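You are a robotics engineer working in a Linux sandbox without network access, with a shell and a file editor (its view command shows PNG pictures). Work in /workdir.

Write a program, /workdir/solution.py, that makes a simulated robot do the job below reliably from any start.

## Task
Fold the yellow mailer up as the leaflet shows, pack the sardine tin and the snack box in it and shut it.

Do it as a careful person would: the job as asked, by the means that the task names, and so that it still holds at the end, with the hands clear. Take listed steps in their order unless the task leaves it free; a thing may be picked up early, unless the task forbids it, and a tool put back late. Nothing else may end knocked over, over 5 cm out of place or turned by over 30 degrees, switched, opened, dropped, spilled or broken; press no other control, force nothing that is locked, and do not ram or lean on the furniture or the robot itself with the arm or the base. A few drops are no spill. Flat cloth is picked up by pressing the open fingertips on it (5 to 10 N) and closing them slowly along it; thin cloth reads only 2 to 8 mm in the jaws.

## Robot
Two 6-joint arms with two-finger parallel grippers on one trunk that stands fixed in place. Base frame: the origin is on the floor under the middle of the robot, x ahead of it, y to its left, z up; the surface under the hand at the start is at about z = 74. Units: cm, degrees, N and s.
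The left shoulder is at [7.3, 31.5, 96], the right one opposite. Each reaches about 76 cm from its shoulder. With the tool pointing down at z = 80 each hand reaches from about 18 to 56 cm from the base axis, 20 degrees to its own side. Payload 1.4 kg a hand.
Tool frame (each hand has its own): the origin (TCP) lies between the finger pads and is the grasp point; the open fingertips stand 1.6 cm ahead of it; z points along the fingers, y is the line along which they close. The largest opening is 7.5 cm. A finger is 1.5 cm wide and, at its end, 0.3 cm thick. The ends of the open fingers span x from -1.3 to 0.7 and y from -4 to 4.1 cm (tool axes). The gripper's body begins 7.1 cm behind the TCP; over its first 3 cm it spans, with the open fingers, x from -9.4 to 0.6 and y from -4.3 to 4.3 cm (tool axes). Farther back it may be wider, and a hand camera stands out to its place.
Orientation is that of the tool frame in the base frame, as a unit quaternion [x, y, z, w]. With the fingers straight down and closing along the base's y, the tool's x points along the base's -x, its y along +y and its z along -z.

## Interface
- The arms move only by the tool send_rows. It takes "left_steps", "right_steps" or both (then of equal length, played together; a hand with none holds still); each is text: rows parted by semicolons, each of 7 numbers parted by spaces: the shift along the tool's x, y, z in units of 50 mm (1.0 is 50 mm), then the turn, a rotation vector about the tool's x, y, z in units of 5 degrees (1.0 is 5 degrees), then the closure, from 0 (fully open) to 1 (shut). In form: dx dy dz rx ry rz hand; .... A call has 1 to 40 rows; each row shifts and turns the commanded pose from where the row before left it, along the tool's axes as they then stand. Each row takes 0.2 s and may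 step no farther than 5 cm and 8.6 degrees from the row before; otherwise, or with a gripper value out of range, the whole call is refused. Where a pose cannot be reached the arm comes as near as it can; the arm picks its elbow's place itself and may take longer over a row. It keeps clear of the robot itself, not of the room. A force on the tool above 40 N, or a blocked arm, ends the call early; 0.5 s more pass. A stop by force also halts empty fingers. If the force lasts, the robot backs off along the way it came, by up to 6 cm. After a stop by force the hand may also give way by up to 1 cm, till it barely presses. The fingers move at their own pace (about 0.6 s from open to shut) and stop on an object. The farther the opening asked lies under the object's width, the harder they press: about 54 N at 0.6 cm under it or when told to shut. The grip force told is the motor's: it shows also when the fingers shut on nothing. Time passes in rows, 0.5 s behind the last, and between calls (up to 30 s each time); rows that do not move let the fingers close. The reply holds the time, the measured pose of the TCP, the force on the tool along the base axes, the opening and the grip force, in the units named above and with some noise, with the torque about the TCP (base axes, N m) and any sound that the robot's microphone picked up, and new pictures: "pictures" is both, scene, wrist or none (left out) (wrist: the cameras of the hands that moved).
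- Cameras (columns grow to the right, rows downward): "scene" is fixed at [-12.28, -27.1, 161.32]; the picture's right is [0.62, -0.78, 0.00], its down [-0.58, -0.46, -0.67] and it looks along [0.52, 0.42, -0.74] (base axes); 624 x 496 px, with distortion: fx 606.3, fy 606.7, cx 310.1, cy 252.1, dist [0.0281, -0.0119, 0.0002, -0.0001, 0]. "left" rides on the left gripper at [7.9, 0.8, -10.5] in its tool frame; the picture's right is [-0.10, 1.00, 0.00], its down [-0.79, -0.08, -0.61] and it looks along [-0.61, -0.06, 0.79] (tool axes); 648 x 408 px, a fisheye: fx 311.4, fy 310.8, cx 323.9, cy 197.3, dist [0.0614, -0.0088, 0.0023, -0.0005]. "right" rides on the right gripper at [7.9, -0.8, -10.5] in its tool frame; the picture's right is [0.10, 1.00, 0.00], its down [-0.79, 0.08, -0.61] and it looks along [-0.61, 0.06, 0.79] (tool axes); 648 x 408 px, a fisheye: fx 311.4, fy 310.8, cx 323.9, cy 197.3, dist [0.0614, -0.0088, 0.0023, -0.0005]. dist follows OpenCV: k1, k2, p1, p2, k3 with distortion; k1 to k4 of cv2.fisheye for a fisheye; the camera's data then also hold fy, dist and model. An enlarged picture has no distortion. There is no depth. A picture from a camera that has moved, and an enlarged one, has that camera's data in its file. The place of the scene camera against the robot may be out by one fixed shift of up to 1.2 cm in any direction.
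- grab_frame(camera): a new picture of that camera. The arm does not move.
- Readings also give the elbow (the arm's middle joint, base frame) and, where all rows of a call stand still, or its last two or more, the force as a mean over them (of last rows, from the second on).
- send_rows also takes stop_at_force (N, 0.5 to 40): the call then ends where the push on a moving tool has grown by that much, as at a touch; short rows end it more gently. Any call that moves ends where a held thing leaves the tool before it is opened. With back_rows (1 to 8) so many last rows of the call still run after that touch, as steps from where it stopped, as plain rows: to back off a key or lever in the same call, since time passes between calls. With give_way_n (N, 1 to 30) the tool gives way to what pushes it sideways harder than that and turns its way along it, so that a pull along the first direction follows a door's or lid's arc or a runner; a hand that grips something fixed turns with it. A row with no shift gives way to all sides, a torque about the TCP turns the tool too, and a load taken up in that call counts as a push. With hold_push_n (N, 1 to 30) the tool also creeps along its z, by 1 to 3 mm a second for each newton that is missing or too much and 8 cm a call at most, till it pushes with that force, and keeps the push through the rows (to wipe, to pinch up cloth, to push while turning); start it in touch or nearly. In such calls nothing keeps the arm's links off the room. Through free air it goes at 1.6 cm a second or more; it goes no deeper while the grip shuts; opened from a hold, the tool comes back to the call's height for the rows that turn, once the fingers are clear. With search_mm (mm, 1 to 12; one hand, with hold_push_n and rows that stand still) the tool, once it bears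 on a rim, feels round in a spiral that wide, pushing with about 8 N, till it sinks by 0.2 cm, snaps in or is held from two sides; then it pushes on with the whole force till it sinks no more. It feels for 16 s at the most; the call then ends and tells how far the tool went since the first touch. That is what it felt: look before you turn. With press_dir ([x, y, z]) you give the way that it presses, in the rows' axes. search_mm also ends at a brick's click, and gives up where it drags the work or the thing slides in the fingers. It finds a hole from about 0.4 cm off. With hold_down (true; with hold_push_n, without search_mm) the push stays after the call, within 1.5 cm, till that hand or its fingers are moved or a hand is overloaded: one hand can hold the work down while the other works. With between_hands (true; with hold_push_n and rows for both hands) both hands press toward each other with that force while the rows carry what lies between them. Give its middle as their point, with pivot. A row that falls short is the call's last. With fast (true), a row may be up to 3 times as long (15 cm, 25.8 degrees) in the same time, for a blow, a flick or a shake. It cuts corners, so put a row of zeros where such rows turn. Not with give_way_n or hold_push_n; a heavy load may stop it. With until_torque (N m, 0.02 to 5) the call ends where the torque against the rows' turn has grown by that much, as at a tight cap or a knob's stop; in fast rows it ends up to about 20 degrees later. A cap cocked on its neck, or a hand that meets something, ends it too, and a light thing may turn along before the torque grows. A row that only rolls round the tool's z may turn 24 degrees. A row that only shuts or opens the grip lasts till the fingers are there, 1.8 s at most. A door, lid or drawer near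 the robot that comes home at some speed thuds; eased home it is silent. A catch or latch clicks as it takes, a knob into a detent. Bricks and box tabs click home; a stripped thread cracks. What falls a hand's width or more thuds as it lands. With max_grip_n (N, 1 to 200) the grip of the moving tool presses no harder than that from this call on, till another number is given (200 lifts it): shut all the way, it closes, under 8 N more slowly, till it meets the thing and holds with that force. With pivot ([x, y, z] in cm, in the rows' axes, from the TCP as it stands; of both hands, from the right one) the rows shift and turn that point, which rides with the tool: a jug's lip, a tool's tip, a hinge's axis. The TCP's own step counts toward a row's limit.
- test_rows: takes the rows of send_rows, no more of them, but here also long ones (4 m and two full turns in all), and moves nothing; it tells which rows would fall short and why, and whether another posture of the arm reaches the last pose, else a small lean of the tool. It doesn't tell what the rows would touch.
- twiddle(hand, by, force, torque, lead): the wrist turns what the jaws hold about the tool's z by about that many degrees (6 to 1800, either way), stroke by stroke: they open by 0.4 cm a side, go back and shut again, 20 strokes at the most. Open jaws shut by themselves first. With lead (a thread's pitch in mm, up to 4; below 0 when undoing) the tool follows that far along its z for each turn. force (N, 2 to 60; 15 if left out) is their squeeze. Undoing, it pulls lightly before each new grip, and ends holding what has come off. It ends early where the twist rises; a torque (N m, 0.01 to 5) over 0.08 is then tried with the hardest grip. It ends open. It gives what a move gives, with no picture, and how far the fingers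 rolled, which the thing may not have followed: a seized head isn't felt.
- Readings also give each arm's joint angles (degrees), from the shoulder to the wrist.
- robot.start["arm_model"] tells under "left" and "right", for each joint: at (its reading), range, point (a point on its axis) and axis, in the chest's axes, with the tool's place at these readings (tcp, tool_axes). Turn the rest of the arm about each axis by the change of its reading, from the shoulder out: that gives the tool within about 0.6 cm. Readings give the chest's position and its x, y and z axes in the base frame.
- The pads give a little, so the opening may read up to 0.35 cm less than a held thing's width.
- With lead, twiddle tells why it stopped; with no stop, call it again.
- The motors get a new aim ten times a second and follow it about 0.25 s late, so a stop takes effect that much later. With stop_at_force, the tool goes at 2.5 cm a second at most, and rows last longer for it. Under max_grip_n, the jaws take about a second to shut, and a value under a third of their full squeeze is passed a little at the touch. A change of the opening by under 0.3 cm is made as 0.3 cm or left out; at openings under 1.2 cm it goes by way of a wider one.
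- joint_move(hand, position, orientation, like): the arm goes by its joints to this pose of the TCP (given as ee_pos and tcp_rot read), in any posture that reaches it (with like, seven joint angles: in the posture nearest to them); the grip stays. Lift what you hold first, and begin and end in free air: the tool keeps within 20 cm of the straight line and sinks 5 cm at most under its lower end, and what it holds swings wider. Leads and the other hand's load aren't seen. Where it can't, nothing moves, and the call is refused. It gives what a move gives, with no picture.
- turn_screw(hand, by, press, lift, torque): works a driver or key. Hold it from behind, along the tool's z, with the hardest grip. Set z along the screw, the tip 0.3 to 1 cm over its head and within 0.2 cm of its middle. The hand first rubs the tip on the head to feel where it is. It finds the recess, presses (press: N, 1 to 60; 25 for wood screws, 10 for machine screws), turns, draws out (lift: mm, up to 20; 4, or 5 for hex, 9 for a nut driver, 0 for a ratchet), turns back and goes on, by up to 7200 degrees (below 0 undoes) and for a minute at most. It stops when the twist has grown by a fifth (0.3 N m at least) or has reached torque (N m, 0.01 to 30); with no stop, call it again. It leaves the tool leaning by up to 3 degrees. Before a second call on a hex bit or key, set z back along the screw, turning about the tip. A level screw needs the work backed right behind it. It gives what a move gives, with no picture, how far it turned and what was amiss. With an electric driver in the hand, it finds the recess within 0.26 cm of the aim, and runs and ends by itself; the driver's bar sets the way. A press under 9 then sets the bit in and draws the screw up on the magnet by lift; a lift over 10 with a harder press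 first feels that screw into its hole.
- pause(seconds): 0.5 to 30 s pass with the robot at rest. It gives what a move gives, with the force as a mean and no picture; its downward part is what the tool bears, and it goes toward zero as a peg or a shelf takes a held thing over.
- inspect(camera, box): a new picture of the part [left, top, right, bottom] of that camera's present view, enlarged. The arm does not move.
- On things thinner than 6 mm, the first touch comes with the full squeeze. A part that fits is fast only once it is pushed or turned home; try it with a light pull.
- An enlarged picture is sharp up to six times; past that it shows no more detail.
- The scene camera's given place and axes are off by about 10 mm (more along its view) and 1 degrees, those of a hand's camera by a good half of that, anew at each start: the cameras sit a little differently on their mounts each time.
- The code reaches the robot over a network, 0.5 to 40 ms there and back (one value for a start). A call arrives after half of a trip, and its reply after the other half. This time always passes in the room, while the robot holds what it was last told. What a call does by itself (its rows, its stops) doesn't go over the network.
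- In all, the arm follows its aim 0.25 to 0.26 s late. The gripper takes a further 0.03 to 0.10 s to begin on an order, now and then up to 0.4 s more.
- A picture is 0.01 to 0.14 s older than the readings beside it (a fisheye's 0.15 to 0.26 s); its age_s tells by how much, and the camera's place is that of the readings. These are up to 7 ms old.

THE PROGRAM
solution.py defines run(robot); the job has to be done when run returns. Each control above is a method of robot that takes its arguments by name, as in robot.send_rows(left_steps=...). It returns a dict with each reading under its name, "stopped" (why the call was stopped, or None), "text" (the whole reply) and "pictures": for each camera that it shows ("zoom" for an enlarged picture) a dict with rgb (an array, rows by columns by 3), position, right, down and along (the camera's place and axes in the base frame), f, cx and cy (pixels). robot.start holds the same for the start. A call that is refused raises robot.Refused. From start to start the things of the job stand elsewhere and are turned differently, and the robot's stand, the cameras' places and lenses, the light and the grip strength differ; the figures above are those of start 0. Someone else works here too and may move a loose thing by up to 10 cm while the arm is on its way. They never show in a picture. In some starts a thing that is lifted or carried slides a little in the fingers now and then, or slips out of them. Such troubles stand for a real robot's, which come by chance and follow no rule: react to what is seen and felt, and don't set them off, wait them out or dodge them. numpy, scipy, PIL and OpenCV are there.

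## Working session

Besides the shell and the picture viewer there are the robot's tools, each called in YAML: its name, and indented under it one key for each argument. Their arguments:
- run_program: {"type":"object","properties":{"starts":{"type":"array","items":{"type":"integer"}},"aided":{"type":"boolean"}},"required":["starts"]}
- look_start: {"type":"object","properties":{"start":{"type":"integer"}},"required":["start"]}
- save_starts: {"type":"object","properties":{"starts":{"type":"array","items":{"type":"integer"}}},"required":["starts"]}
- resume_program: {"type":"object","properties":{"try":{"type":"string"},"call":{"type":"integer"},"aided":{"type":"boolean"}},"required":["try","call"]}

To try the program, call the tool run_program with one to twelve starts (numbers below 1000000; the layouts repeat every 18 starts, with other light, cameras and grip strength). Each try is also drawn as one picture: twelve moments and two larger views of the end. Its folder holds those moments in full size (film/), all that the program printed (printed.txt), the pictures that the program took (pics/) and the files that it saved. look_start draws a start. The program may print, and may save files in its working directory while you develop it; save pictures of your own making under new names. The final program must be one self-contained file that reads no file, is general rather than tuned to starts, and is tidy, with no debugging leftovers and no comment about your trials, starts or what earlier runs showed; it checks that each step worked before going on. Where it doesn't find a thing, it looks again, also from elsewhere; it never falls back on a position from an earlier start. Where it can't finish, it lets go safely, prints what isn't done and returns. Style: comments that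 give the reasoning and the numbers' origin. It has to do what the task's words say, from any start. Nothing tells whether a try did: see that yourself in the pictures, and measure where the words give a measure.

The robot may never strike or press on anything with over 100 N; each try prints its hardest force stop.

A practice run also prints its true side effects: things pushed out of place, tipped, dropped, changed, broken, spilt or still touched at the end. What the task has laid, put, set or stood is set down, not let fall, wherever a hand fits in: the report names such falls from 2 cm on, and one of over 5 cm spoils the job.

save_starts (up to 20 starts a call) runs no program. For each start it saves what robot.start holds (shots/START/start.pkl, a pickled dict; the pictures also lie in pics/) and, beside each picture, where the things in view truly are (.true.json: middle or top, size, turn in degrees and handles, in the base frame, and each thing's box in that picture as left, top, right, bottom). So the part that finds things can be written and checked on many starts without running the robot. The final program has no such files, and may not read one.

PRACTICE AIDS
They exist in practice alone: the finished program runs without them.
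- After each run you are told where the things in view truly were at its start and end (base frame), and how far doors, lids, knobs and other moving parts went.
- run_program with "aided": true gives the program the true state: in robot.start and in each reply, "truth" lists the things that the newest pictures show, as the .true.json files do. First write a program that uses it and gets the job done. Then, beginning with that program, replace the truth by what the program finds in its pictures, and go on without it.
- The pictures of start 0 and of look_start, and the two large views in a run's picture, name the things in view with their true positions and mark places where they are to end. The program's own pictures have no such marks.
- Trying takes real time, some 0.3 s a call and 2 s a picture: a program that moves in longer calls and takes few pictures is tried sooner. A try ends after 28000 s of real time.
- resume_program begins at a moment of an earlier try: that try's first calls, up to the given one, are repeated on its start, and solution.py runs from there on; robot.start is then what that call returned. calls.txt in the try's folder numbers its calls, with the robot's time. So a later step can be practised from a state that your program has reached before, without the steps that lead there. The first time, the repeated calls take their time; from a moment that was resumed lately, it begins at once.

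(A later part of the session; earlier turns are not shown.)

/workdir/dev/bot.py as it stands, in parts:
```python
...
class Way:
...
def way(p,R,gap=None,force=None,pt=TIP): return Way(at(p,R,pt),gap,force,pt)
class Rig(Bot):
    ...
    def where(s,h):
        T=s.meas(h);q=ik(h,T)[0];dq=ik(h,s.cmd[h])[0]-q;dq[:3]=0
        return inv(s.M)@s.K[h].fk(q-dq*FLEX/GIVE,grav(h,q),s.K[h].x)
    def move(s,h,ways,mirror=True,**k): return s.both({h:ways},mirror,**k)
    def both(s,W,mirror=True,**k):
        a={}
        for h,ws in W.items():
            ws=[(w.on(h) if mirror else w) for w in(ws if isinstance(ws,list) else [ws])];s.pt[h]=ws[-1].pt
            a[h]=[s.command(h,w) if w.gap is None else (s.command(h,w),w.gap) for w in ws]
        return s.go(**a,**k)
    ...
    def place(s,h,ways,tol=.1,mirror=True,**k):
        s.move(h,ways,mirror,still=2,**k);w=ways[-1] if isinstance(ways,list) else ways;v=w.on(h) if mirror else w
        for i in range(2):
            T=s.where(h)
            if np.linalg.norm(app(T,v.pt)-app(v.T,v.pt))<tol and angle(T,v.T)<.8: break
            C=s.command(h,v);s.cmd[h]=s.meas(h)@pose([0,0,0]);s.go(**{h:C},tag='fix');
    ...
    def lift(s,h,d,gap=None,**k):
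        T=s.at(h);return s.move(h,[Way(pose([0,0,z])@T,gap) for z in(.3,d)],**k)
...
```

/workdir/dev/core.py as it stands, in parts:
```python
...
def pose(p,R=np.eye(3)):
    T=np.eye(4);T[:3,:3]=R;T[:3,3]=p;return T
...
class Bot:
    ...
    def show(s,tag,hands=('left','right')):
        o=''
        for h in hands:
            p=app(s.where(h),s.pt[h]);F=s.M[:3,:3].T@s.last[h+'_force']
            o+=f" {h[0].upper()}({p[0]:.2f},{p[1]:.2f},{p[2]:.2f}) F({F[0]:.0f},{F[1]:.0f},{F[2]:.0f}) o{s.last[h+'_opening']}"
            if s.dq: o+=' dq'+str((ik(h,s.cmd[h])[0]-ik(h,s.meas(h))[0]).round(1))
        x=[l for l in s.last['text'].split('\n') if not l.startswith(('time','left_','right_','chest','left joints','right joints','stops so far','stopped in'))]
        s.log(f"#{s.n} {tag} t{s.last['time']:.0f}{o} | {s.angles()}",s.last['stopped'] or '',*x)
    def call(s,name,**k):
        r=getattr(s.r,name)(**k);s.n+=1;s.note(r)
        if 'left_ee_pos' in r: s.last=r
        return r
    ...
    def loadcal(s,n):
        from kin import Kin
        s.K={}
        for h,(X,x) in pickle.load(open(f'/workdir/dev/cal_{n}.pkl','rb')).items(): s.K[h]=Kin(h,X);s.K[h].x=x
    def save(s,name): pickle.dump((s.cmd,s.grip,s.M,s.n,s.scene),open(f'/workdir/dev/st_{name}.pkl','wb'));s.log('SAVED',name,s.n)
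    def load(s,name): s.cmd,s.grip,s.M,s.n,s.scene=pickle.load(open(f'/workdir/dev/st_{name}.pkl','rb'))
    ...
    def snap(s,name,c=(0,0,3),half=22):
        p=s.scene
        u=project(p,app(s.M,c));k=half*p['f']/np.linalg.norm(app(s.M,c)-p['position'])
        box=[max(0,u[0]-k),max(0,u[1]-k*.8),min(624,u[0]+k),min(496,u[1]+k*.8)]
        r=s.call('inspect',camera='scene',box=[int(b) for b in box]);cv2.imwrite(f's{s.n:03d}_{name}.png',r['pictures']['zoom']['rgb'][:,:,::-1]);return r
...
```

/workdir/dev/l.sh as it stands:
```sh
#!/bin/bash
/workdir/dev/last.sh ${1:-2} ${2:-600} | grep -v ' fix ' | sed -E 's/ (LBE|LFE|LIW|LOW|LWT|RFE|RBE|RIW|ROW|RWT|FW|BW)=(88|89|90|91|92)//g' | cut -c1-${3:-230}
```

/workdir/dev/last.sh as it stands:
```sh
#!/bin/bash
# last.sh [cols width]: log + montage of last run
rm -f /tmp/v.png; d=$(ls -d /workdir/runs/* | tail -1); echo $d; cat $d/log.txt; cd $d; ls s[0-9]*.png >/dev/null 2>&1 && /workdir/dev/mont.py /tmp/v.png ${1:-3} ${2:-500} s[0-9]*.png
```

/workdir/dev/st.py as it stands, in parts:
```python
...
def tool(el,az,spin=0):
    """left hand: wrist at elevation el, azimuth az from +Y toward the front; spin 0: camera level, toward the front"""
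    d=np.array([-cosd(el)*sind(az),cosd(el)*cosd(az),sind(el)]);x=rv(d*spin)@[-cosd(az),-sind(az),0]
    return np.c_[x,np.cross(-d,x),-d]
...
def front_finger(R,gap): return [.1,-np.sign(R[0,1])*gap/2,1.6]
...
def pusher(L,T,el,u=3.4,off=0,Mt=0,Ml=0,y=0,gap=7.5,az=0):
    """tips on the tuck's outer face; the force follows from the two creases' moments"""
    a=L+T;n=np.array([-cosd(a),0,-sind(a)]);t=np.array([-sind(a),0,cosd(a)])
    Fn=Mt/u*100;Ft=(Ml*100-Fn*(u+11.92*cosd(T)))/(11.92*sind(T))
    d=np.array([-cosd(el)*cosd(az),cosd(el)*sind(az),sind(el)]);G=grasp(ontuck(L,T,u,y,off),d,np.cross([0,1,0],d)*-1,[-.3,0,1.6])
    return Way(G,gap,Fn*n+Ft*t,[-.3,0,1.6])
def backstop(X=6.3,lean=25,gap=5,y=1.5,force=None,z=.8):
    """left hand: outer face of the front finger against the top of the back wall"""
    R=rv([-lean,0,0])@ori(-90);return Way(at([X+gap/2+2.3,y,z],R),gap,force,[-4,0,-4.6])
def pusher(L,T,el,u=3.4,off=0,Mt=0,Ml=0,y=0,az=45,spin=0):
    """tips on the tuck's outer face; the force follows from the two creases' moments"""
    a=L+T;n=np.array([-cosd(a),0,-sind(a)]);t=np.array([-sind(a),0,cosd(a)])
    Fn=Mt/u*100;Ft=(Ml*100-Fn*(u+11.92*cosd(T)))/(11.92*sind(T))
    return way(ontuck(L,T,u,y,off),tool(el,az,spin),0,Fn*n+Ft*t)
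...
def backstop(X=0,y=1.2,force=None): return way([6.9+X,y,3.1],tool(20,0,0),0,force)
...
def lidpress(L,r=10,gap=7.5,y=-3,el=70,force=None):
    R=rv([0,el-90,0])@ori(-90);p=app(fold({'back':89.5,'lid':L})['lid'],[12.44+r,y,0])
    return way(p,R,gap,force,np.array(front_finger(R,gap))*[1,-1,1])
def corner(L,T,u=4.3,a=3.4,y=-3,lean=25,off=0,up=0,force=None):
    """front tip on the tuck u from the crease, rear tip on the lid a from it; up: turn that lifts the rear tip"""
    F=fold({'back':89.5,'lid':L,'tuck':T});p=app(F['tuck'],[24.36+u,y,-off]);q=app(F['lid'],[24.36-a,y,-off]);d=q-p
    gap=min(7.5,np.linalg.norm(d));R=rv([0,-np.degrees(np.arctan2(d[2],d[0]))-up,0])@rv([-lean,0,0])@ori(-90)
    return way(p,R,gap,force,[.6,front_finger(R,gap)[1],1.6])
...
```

View /tmp/v.png

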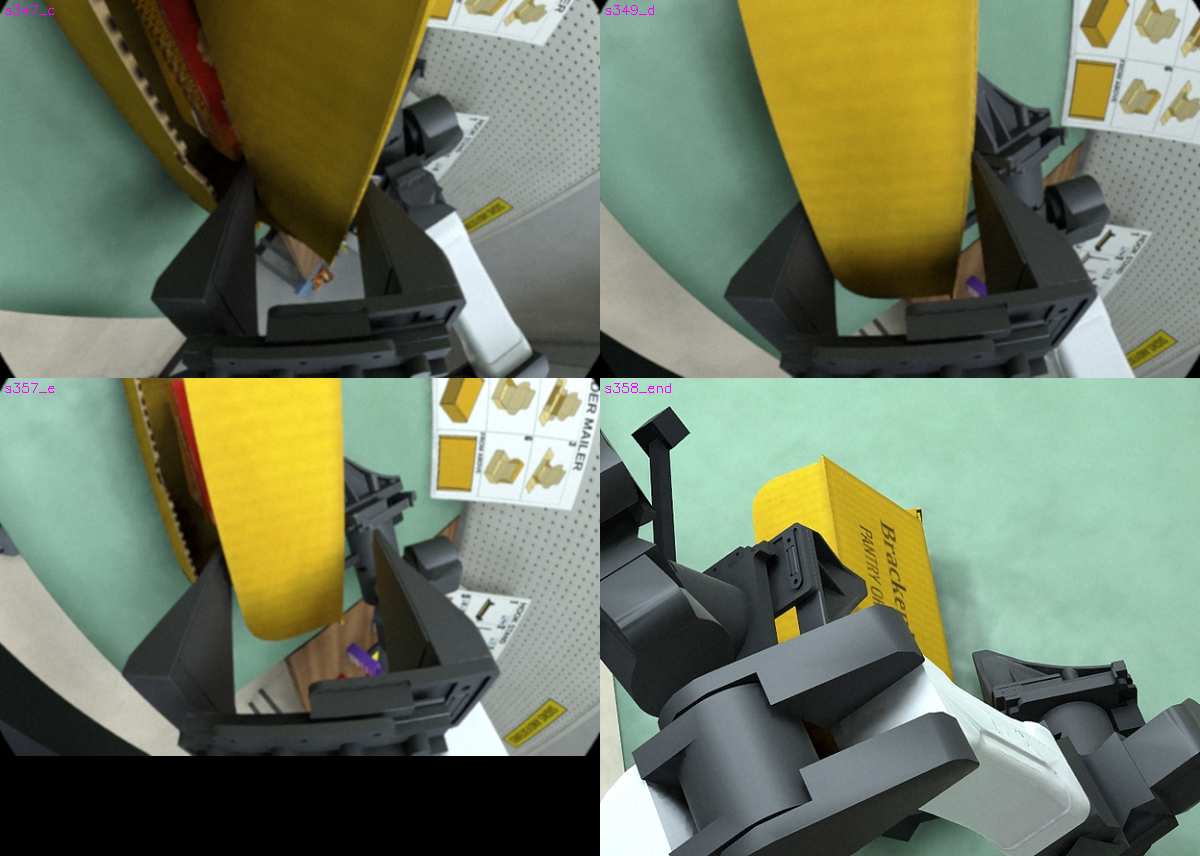

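```bash
cd /workdir/dev; cat >> st.py <<'E'
def shutway(L,T,up=0,k=.6,a=4.,off=0,u=3.7):
    F=pusher(L,T,45,u,Mt=np.interp(T,[41,80,110],[0,.16,.22]),Ml=np.interp(L,[0,20,70],[0,.16,.22])).force*[k,0,.7]
    return corner(L,T,u,a,off=off,up=up,force=F)
SHUT=[(10,45,85),(20,50,70),(29,55,55),(35,65,40),(39,80,22),(42,95,8),(46,105,0,.5),(52,107,0,.3,4.3),(58,107,0,.3,4.6),(64,107,0,.3,5),(69,104,0,.3,5.5)]
def biased(w,bias):
    p=app(w.T,w.pt);return Way(pose(p+bias[:3],rv(bias[3:]))@pose(-p)@w.T,w.gap,w.force,w.pt)
def miss(b,g,w):
    T=b.where(g);return np.r_[app(w.T,w.pt)-app(T,w.pt),Rot.from_matrix(w.T[:3,:3]@T[:3,:3].T).as_rotvec(degrees=True)]
E
cat > exp.py <<'E'
from st import *
def run(robot):
    b=Rig(robot);b.load('n');b.loadcal(15);h='right';g='left';b.box()
    b.move(g,[way([-3,8,26],tool(45,25,-30),7.5),shutway(0,41,100,off=3)],tag='near');b.place(g,shutway(0,41,100,off=1),tag='at')
    bias=np.zeros(6);x0=app(b.where(h),TIP)[0]
    for k in SHUT:
        w=shutway(*k);L,T=k[:2]
        for i in range(1 if L<35 else 2):
            b.both({g:biased(w,bias),h:backstop(force=np.array([-max(0,w.force[0]),0,0]))},tag=f'{L,T} {app(w.T,w.pt).round(1)}',step=.7,turn=3,still=1)
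            e=miss(b,g,w);e[0]+=app(b.where(h),TIP)[0]-x0;bias=np.clip(bias+.6*e,-4,4);b.log('   ',e.round(1))
            if np.linalg.norm(e[:3])<.3 and abs(e[4])<1.5: break
    b.cam(g,'c');b.save('o');b.log(bias)
    if b.truth['lid']['now']<63: return
    b.both({g:biased(lidpress(72,7.3,el=75),bias),h:backstop()},tag='take',step=.7,turn=3);b.cam(g,'d')
    for L,f in((80,2),(88,3),(90,6),(90,12)):
        b.both({g:lidpress(L,9.5,el=70,force=np.array([0,0,-f])),h:backstop()},tag=f'press{L}',step=.7,turn=3,still=3)
    b.call('pause',seconds=5);b.lift(g,6);b.call('pause',seconds=10);b.show('rest');b.cam(g,'e')
    b.snap('end',(0,0,8),22)
E
```

```text
(no output)
```

resume_program:
  try: "052_start15"
  call: 322
  aided: true

```text
start 15: the program ran to its end; ended at 628 s after 30 calls; force stops 0; side effects: mailer flap is still touched; picture: runs/060_start15/film.png
truly, at the start (base frame, cm): yellow mailer middle [41.2, 0.2, 74.1], turned -81.0 degrees; sardine tin middle [54.1, 31.5, 75.0], turned -29.0 degrees; yellow mailer inside top [41.6, 0.2, 74.3], turned -81.0 degrees; snack box middle [59.5, -28.3, 75.0], turned 142.0 degrees; saltine stack middle [50.2, 48.2, 78.3], turned -83.0 degrees; tomato paste can middle [50.2, 57.0, 78.3], turned -83.0 degrees; saltine stack middle [59.0, 57.0, 78.3], turned -97.0 degrees; salsa jar middle [59.0, 48.2, 78.0], turned -97.0 degrees; drying sachet pack middle [54.2, -51.0, 79.2], turned -83.0 degrees; storage caddy middle [56.2, 74.5, 77.0], turned -90.0 degrees; yellow mailer left inner wall middle [38.1, 20.4, 74.1], turned to 0.0 degrees (shut 90.0, open 0.0); tomato paste can middle [67.8, 48.2, 78.3], turned -97.0 degrees; salsa jar middle [67.8, 57.0, 78.0], turned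 -83.0 degrees; yellow mailer right inner wall middle [44.4, -20.0, 74.1], turned to 0.0 degrees (shut 90.0, open 0.0); yellow mailer left wall top middle [38.6, 17.0, 74.1], turned to 0.0 degrees (shut 90.0, open 0.0); yellow mailer right front ear middle [34.1, -13.8, 74.1], turned to -0.0 degrees (shut 90.0, open 0.0)
truly, at the end (base frame, cm): yellow mailer middle [39.9, -2.5, 74.1], turned -96.0 degrees; yellow mailer back wall middle [45.9, -3.1, 77.3], turned to 91.1 degrees (shut 90.0, open 0.0); yellow mailer tuck flap middle [33.2, -1.8, 84.8], turned to 63.2 degrees (shut 90.0, open 0.0); yellow mailer lid middle [40.7, -2.6, 83.4], turned to 59.1 degrees (shut 90.0, open 0.0); yellow mailer right lid wing middle [38.5, -11.5, 81.4], turned to 93.3 degrees (shut 90.0, open 0.0); yellow mailer right wall top middle [38.9, -12.4, 80.4], turned to 90.5 degrees (shut 90.0, open 0.0); yellow mailer front wall middle [33.8, -1.9, 77.3], turned to 90.7 degrees (shut 90.0, open 0.0); yellow mailer right outer wall middle [38.8, -12.8, 77.3], turned to 89.6 degrees (shut 90.0, open 0.0); yellow mailer left lid wing middle [40.4, 6.6, 81.4], turned to 93.4 degrees (shut 90.0, open 0.0); yellow mailer left wall top middle [40.9, 7.5, 80.5], turned to 89.7 degrees (shut 90.0, open 0.0); yellow mailer left outer wall middle [40.9, 7.8, 77.3], turned to 89.6 degrees (shut 90.0, open 0.0); leaflet middle [86.3, -2.3, 87.3], turned -85.0 degrees
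truly, parts that move: yellow mailer left inner wall turns from 90 (shut) to 0 (open) degrees: 0 at the start, 0 to 89.6 on the way, 89.6 at the end; yellow mailer right inner wall turns from 90 (shut) to 0 (open) degrees: 0 at the start, 0 to 88.8 on the way, 88.8 at the end; yellow mailer left wall top turns from 90 (shut) to 0 (open) degrees: 0 at the start, 0 to 89.7 on the way, 89.7 at the end; yellow mailer right front ear turns from 90 (shut) to 0 (open) degrees: -0 at the start, -0 to 89.5 on the way, 89.5 at the end; yellow mailer back wall turns from 90 (shut) to 0 (open) degrees: 89.6 at the start, 89.6 to 91.2 on the way, 91.1 at the end; yellow mailer lid turns from 90 (shut) to 0 (open) degrees: 1.2 at the start, 1.2 to 86.3 on the way, 59.1 at the end; yellow mailer right outer wall turns from 90 (shut) to 0 (open) degrees: 89.6 at the start, 89.6 to 89.6 on the way, 89.6 at the end; yellow mailer right wall top turns from 90 (shut) to 0 (open) degrees: 90.6 at the start, 90.5 to 90.6 on the way, 90.5 at the end
```

```bash
cd /workdir; dev/l.sh 2 600 | sed -E 's/.WING=9[34] //g'
```

```text
/workdir/runs/060_start15
#323 near t579 L(6.44,-2.99,23.32) F(6,-4,3) o7.5 | L=1 TF=41 M=[40.9, -2.5, 74.1],-4,t0 
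#324 at t580 L(4.85,-2.94,21.36) F(-0,-0,-1) o7.5 | L=1 TF=41 M=[40.9, -2.5, 74.1],-4,t0 
#327 (10, 45) [ 1.3 -3.  20.5] t584 L(1.80,-2.96,21.11) F(3,-4,1) o7.5 R(6.84,-1.04,3.25) F(0,1,-1) o0.0 | L=7 TF=42 M=[40.9, -2.5, 74.1],-4,t0 
    [-0.4 -0.  -0.6  0.8  1.1 -0.4]
#328 (20, 50) [-1.2 -3.  19.1] t586 L(-0.67,-2.99,19.67) F(2,-0,2) o7.16 R(6.84,-1.04,3.25) F(-0,0,0) o0.0 | L=15 TF=53 M=[40.9, -2.5, 74.2],-4,t0 
    [-0.5 -0.  -0.6  0.2  1.1 -0.3]
#329 (29, 55) [-3.1 -3.  17.5] t587 L(-2.98,-2.96,17.62) F(-3,4,1) o7.16 R(6.84,-1.04,3.25) F(0,0,-0) o0.0 | L=26 TF=60 M=[40.9, -2.5, 74.1],-4,t0 
    [-0.1 -0.  -0.1 -0.1  0.5 -0.2]
#330 (35, 65) [-4.2 -3.  15.8] t589 L(-4.66,-2.95,15.79) F(-2,2,2) o6.57 R(6.70,-1.04,3.17) F(1,1,-0) o0.0 | L=34 TF=64 M=[40.8, -2.5, 74.1],-4,t0 
    [ 0.3 -0.1  0.  -0.2 -0.4  0.3]
#331 (35, 65) [-4.2 -3.  15.8] t590 L(-4.82,-2.95,15.66) F(-0,2,4) o6.57 R(6.70,-1.04,3.17) F(-1,0,-1) o0.0 | L=35 TF=64 M=[40.8, -2.5, 74.1],-4,t0 
    [ 0.5 -0.1  0.1 -0.4 -1.   0.7]
#332 (39, 80) [-4.5 -3.  14.1] t591 L(-5.57,-2.81,13.88) F(-4,2,3) o6.01 R(6.68,-1.01,3.12) F(2,2,-1) o0.0 | L=42 TF=72 M=[40.8, -2.6, 74.1],-4,t0 
    [ 0.9 -0.2  0.3 -0.4 -1.8  0.2]
#333 (39, 80) [-4.5 -3.  14.1] t592 L(-5.55,-2.79,13.87) F(-5,2,4) o6.01 R(6.68,-1.01,3.12) F(1,1,-0) o0.0 | L=42 TF=73 M=[40.8, -2.6, 74.1],-4,t0 
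    [ 0.9 -0.2  0.3 -0.4 -2.2  0.2]
#334 (42, 95) [-4.3 -3.  12.8] t594 L(-4.69,-2.86,12.71) F(-5,1,4) o5.36 R(6.70,-1.00,3.09) F(3,0,-0) o0.0 | L=42 TF=98 M=[40.8, -2.6, 74.1],-4,t0 
    [ 0.2 -0.1  0.1 -0.2 -0.9 -0.2]
#335 (46, 105) [-4.2 -3.  11.6] t595 L(-4.35,-2.88,11.52) F(-2,-0,4) o4.99 R(6.71,-0.97,3.09) F(4,1,-0) o0.0 | L=46 TF=112 M=[40.8, -2.6, 74.1],-4,t0 
    [-0.  -0.1  0.1  0.2 -0.6 -0. ]
#336 (52, 107) [-4.6 -3.  10.5] t596 L(-4.99,-2.91,9.93) F(-1,-1,3) o4.99 R(6.74,-1.01,3.14) F(2,1,-2) o0.0 | L=55 TF=112 M=[40.8, -2.6, 74.1],-3,t0 
    [ 0.3 -0.1  0.5 -0.6 -0.8  0.1]
#337 (52, 107) [-4.6 -3.  10.5] t597 L(-4.95,-2.91,9.95) F(-2,-1,2) o4.99 R(6.74,-1.02,3.14) F(2,0,-1) o0.0 | L=55 TF=112 M=[40.9, -2.6, 74.1],-4,t0 
    [ 0.3 -0.1  0.5 -0.4 -0.5 -0. ]
#338 (58, 107) [-5.  -3.   9.3] t598 L(-5.18,-2.90,9.12) F(-2,-1,2) o5.3 R(6.74,-1.01,3.13) F(2,2,-0) o0.0 | L=58 TF=111 M=[40.9, -2.6, 74.1],-4,t0 
    [ 0.1 -0.1  0.2 -0.2 -0.6  0. ]
#339 (64, 107) [-5.2 -3.   8.1] t600 L(-5.32,-2.87,7.97) F(0,-1,0) o5.61 R(6.77,-1.00,3.16) F(4,0,-1) o0.0 | L=64 TF=111 M=[40.9, -2.6, 74.1],-4,t0 
    [ 0.1 -0.1  0.2 -0.8 -0.1 -0. ]
#340 (69, 104) [-5.5 -3.   7.2] t600 L(-5.40,-2.89,7.22) F(-3,0,1) o6.04 R(6.75,-1.00,3.15) F(3,0,-1) o0.0 | L=66 TF=111 M=[40.9, -2.6, 74.1],-4,t0 
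    [-0.2 -0.1 -0.1 -0.3  0.4 -0.2]
SAVED o 341
[ 1.46702247 -0.83636623  0.55083012 -1.64577976 -3.50910767  0.04703536]
#342 take t603 L(0.61,-4.07,10.09) F(-2,3,1) o7.47 R(6.93,-1.14,3.27) F(3,-0,-1) o0.0 | L=59 TF=96 M=[41.0, -2.7, 74.1],-4,t0 
#344 press80 t605 L(-2.17,-3.82,8.72) F(1,-1,1) o7.5 R(6.88,-1.14,3.24) F(-0,-1,-0) o0.0 | L=74 TF=74 M=[39.9, -2.5, 74.1],-6,t0 
#345 press88 t607 L(-2.45,-3.73,7.46) F(1,-0,3) o7.5 R(6.88,-1.15,3.24) F(-1,-0,1) o0.0 | L=83 TF=64 M=[39.9, -2.5, 74.1],-6,t0 
#346 press90 t609 L(-2.41,-3.71,7.22) F(1,-1,6) o7.5 R(6.88,-1.15,3.24) F(-1,2,1) o0.0 | L=85 TF=57 M=[39.9, -2.5, 74.1],-6,t0 
#347 press90 t611 L(-2.32,-3.62,7.07) F(1,-1,12) o7.5 R(6.88,-1.15,3.24) F(-0,1,-0) o0.0 | L=86 TF=54 M=[39.9, -2.5, 74.1],-6,t0 
#349  t618 L(-5.48,-3.73,11.96) F(4,-7,-1) o7.47 | L=59 TF=63 M=[39.9, -2.5, 74.1],-6,t0 
#350 rest t628 L(-5.48,-3.73,11.96) F(0,-2,-2) o7.47 R(6.88,-1.15,3.24) F(0,1,-1) o0.0 | L=59 TF=63 M=[39.9, -2.5, 74.1],-6,t0 
```

View /tmp/v.png

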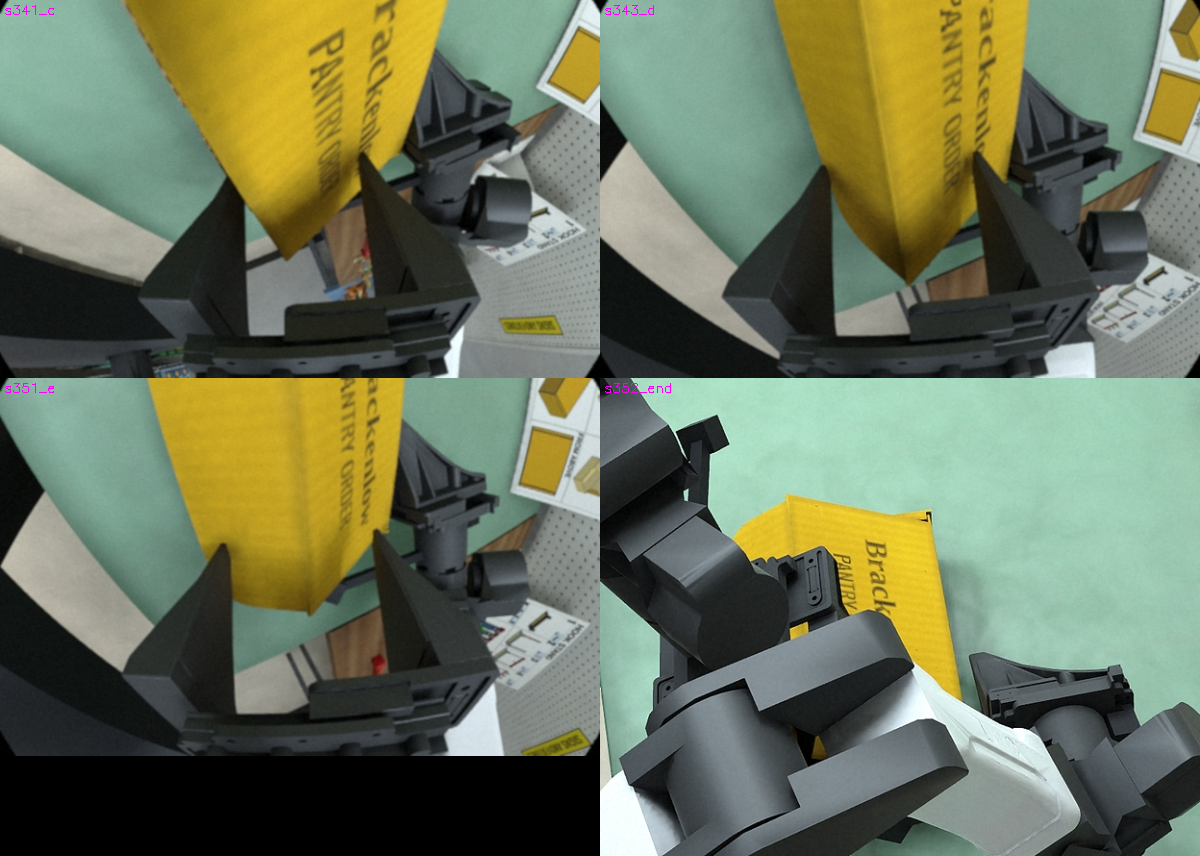

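```bash
cd /workdir/dev; cat >> st.py <<'E'
def drive(L,X,Z,gap,force,y=-3,lean=25):
    p=np.array([X,y,Z]);n=np.array([cosd(L-.5),0,sind(L-.5)]);d=(.15-(p-[6.15,0,6.44])@n)/gap
    el=90-(L-np.degrees(np.arccos(np.clip(d,-1,1))));R=rv([0,el-90,0])@rv([-lean,0,0])@ori(-90)
    return way(p,R,gap,np.array(force,float),[.6,front_finger(R,gap)[1],1.6])
E
cat > exp.py <<'E'
from st import *
def run(robot):
    b=Rig(robot);b.load('o');b.loadcal(15);h='right';g='left';b.box()
    bias=np.array([1.47,-.84,.55,-1.65,-3.5,0])
    for k in[(73,-5.6,7,6,[1.3,0,-1.5]),(77,-5.8,7,6,[1,0,-1.5]),(81,-6.2,6.9,6.3,[0,0,-1.5]),(85,-6.8,6.6,7.2,[-1,0,-2]),(89,-7,6.3,7.5,[-1,0,-3])]:
        w=drive(*k)
        for i in range(2):
            b.both({g:biased(w,bias),h:backstop(force=np.array([-max(0,w.force[0]),0,0]))},tag=f'{k[:3]}',step=.7,turn=3,still=1)
            e=miss(b,g,w);bias=np.clip(bias+.6*e,-4,4);b.log('   ',e.round(1))
            if np.linalg.norm(e[:3])<.3 and abs(e[4])<1.5: break
    b.cam(g,'c');b.save('p');b.log(bias)
    for L,f in((90,6),(90,12)):
        b.both({g:lidpress(L,7,el=80,force=np.array([0,0,-f])),h:backstop()},tag=f'press{L}',step=.7,turn=3,still=3)
    b.call('pause',seconds=5);b.lift(g,8,step=.5);b.call('pause',seconds=10);b.show('rest');b.cam(g,'e')
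    b.snap('end',(0,0,8),22)
E
```

```text
(no output)
```

resume_program:
  try: "060_start15"
  call: 341
  aided: true

```text
start 15: the program ran to its end; ended at 637 s after 18 calls; force stops 0; side effects: none; picture: runs/061_start15/film.png
truly, at the start (base frame, cm): yellow mailer middle [41.2, 0.2, 74.1], turned -81.0 degrees; sardine tin middle [54.1, 31.5, 75.0], turned -29.0 degrees; yellow mailer inside top [41.6, 0.2, 74.3], turned -81.0 degrees; snack box middle [59.5, -28.3, 75.0], turned 142.0 degrees; saltine stack middle [50.2, 48.2, 78.3], turned -83.0 degrees; tomato paste can middle [50.2, 57.0, 78.3], turned -83.0 degrees; saltine stack middle [59.0, 57.0, 78.3], turned -97.0 degrees; salsa jar middle [59.0, 48.2, 78.0], turned -97.0 degrees; drying sachet pack middle [54.2, -51.0, 79.2], turned -83.0 degrees; storage caddy middle [56.2, 74.5, 77.0], turned -90.0 degrees; yellow mailer left inner wall middle [38.1, 20.4, 74.1], turned to 0.0 degrees (shut 90.0, open 0.0); tomato paste can middle [67.8, 48.2, 78.3], turned -97.0 degrees; salsa jar middle [67.8, 57.0, 78.0], turned -83.0 degrees; yellow mailer right inner wall middle [44.4, -20.0, 74.1], turned to 0.0 degrees (shut 90.0, open 0.0); yellow mailer left wall top middle [38.6, 17.0, 74.1], turned to 0.0 degrees (shut 90.0, open 0.0); yellow mailer right front ear middle [34.1, -13.8, 74.1], turned to -0.0 degrees (shut 90.0, open 0.0)
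truly, at the end (base frame, cm): yellow mailer back wall middle [46.9, -3.3, 77.3], turned to 91.2 degrees (shut 90.0, open 0.0); yellow mailer lid middle [40.9, -2.9, 80.2], turned to 91.0 degrees (shut 90.0, open 0.0); yellow mailer tuck flap middle [35.0, -2.5, 77.2], turned to 88.6 degrees (shut 90.0, open 0.0); yellow mailer front wall middle [34.7, -2.5, 77.3], turned to 89.2 degrees (shut 90.0, open 0.0); yellow mailer right wall top middle [40.2, -12.9, 80.4], turned to 90.5 degrees (shut 90.0, open 0.0); yellow mailer right inner wall middle [40.2, -12.5, 77.3], turned to 88.8 degrees (shut 90.0, open 0.0); yellow mailer right outer wall middle [40.2, -13.2, 77.3], turned to 89.6 degrees (shut 90.0, open 0.0); yellow mailer left lid wing middle [41.5, 6.1, 77.9], turned to 93.4 degrees (shut 90.0, open 0.0); yellow mailer left inner wall middle [41.5, 6.7, 77.4], turned to 89.6 degrees (shut 90.0, open 0.0); yellow mailer left wall top middle [41.6, 7.1, 80.5], turned to 89.7 degrees (shut 90.0, open 0.0); yellow mailer left front ear middle [38.1, 7.3, 77.2], turned to 89.5 degrees (shut 90.0, open 0.0); yellow mailer left outer wall middle [41.6, 7.4, 77.3], turned to 89.6 degrees (shut 90.0, open 0.0); leaflet middle [86.3, -2.3, 87.3], turned -85.0 degrees
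truly, parts that move: yellow mailer left inner wall turns from 90 (shut) to 0 (open) degrees: 0 at the start, 0 to 89.6 on the way, 89.6 at the end; yellow mailer right inner wall turns from 90 (shut) to 0 (open) degrees: 0 at the start, 0 to 88.8 on the way, 88.8 at the end; yellow mailer left wall top turns from 90 (shut) to 0 (open) degrees: 0 at the start, 0 to 89.7 on the way, 89.7 at the end; yellow mailer right front ear turns from 90 (shut) to 0 (open) degrees: -0 at the start, -0 to 89.5 on the way, 89.5 at the end; yellow mailer back wall turns from 90 (shut) to 0 (open) degrees: 89.6 at the start, 89.6 to 91.2 on the way, 91.2 at the end; yellow mailer lid turns from 90 (shut) to 0 (open) degrees: 1.2 at the start, 1.2 to 91 on the way, 91 at the end; yellow mailer right outer wall turns from 90 (shut) to 0 (open) degrees: 89.6 at the start, 89.6 to 89.6 on the way, 89.6 at the end; yellow mailer right wall top turns from 90 (shut) to 0 (open) degrees: 90.6 at the start, 90.5 to 90.6 on the way, 90.5 at the end
```

```bash
cd /workdir; dev/l.sh 3 500 | sed -E 's/.WING=9[34] //g'
```

```text
/workdir/runs/061_start15
#342 (73, -5.6, 7) t602 L(-4.69,-3.17,7.61) F(-2,1,3) o6.01 R(6.90,-1.04,3.19) F(2,0,-1) o0.0 | L=62 TF=117 M=[41.0, -2.9, 74.1],-4,t0 
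    [-0.9  0.2 -0.6  0.5  2.6 -0.4]
#343 (73, -5.6, 7) t603 L(-4.79,-3.23,7.64) F(-1,0,2) o6.01 R(6.90,-1.04,3.19) F(2,1,0) o0.0 | L=62 TF=116 M=[41.0, -2.9, 74.1],-4,t0 
    [-0.8  0.2 -0.6  0.4  1.9 -0.3]
#344 (77, -5.8, 7) t604 L(-4.72,-3.27,8.01) F(-1,1,6) o6.01 R(6.95,-1.07,3.21) F(4,0,-1) o0.0 | L=60 TF=115 M=[41.0, -2.9, 74.1],-4,t0 
    [-1.1  0.3 -1.   0.5  3.  -0.2]
#345 (77, -5.8, 7) t606 L(-4.91,-3.34,7.82) F(-2,2,6) o6.01 R(6.95,-1.07,3.21) F(4,1,-2) o0.0 | L=63 TF=113 M=[41.0, -2.9, 74.1],-4,t0 
    [-0.9  0.3 -0.8  1.   2.  -0.4]
#346 (81, -6.2, 6.9) t607 L(-5.61,-3.40,7.12) F(-5,5,6) o6.39 R(6.95,-1.20,3.24) F(-1,1,0) o0.0 | L=74 TF=101 M=[41.0, -2.9, 74.1],-4,t0 
    [-0.6  0.4 -0.2  1.   1.5  0. ]
#347 (81, -6.2, 6.9) t608 L(-5.80,-3.61,6.94) F(2,-1,6) o6.35 R(6.95,-1.20,3.24) F(-0,2,-0) o0.0 | L=77 TF=100 M=[41.0, -2.9, 74.1],-4,t0 
    [-0.4  0.6 -0.   1.1  1.1  0.3]
#348 (85, -6.8, 6.6) t609 L(-6.67,-3.61,6.30) F(0,-0,3) o7.19 R(6.95,-1.20,3.24) F(-1,-1,-1) o0.0 | L=86 TF=93 M=[40.9, -3.0, 74.1],-4,t0 
    [-0.1  0.6  0.3  1.3  0.6  0.8]
#349 (85, -6.8, 6.6) t610 L(-6.84,-3.50,6.32) F(1,0,3) o7.19 R(6.95,-1.20,3.24) F(1,1,-0) o0.0 | L=87 TF=93 M=[40.8, -2.9, 74.1],-4,t0 
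    [ 0.   0.5  0.3  1.  -0.   0.9]
#350 (89, -7, 6.3) t611 L(-7.05,-3.41,6.32) F(1,0,5) o7.5 R(6.95,-1.20,3.24) F(-0,-0,-0) o0.0 | L=87 TF=92 M=[40.9, -2.9, 74.1],-4,t0 
    [ 0.   0.4 -0.   0.9  0.1  0.7]
#351 (89, -7, 6.3) t612 L(-7.02,-3.42,6.36) F(4,-5,4) o7.5 R(6.95,-1.20,3.24) F(0,1,0) o0.0 | L=87 TF=92 M=[40.9, -2.9, 74.1],-4,t0 
    [ 0.   0.4 -0.1  1.   0.1  0.8]
SAVED p 352
[-1.34729261  1.54408824 -1.15012859  3.44132756  4.          1.368116  ]
#353 press90 t615 L(-0.01,-3.93,6.49) F(1,1,4) o7.5 R(6.95,-1.20,3.24) F(-0,-1,0) o0.0 | L=91 TF=89 M=[40.9, -2.9, 74.1],-4,t0 
#354 press90 t617 L(0.08,-3.80,6.42) F(3,-1,10) o7.5 R(6.95,-1.20,3.24) F(1,1,-0) o0.0 | L=91 TF=89 M=[40.9, -2.9, 74.1],-4,t0 
#356  t626 L(-3.68,-3.79,6.71) F(0,0,-2) o7.47 | L=91 TF=89 M=[40.9, -2.9, 74.1],-4,t0  left hand out of reach, approached as far as the arm can: row 18 (row 18: the arm would meet the other arm; short by 0.5 cm 
#357 rest t637 L(-3.66,-3.81,6.73) F(-0,-1,-1) o7.47 R(6.92,-1.21,3.24) F(-0,0,1) o0.0 | L=91 TF=89 M=[40.9, -2.9, 74.1],-4,t0 
```

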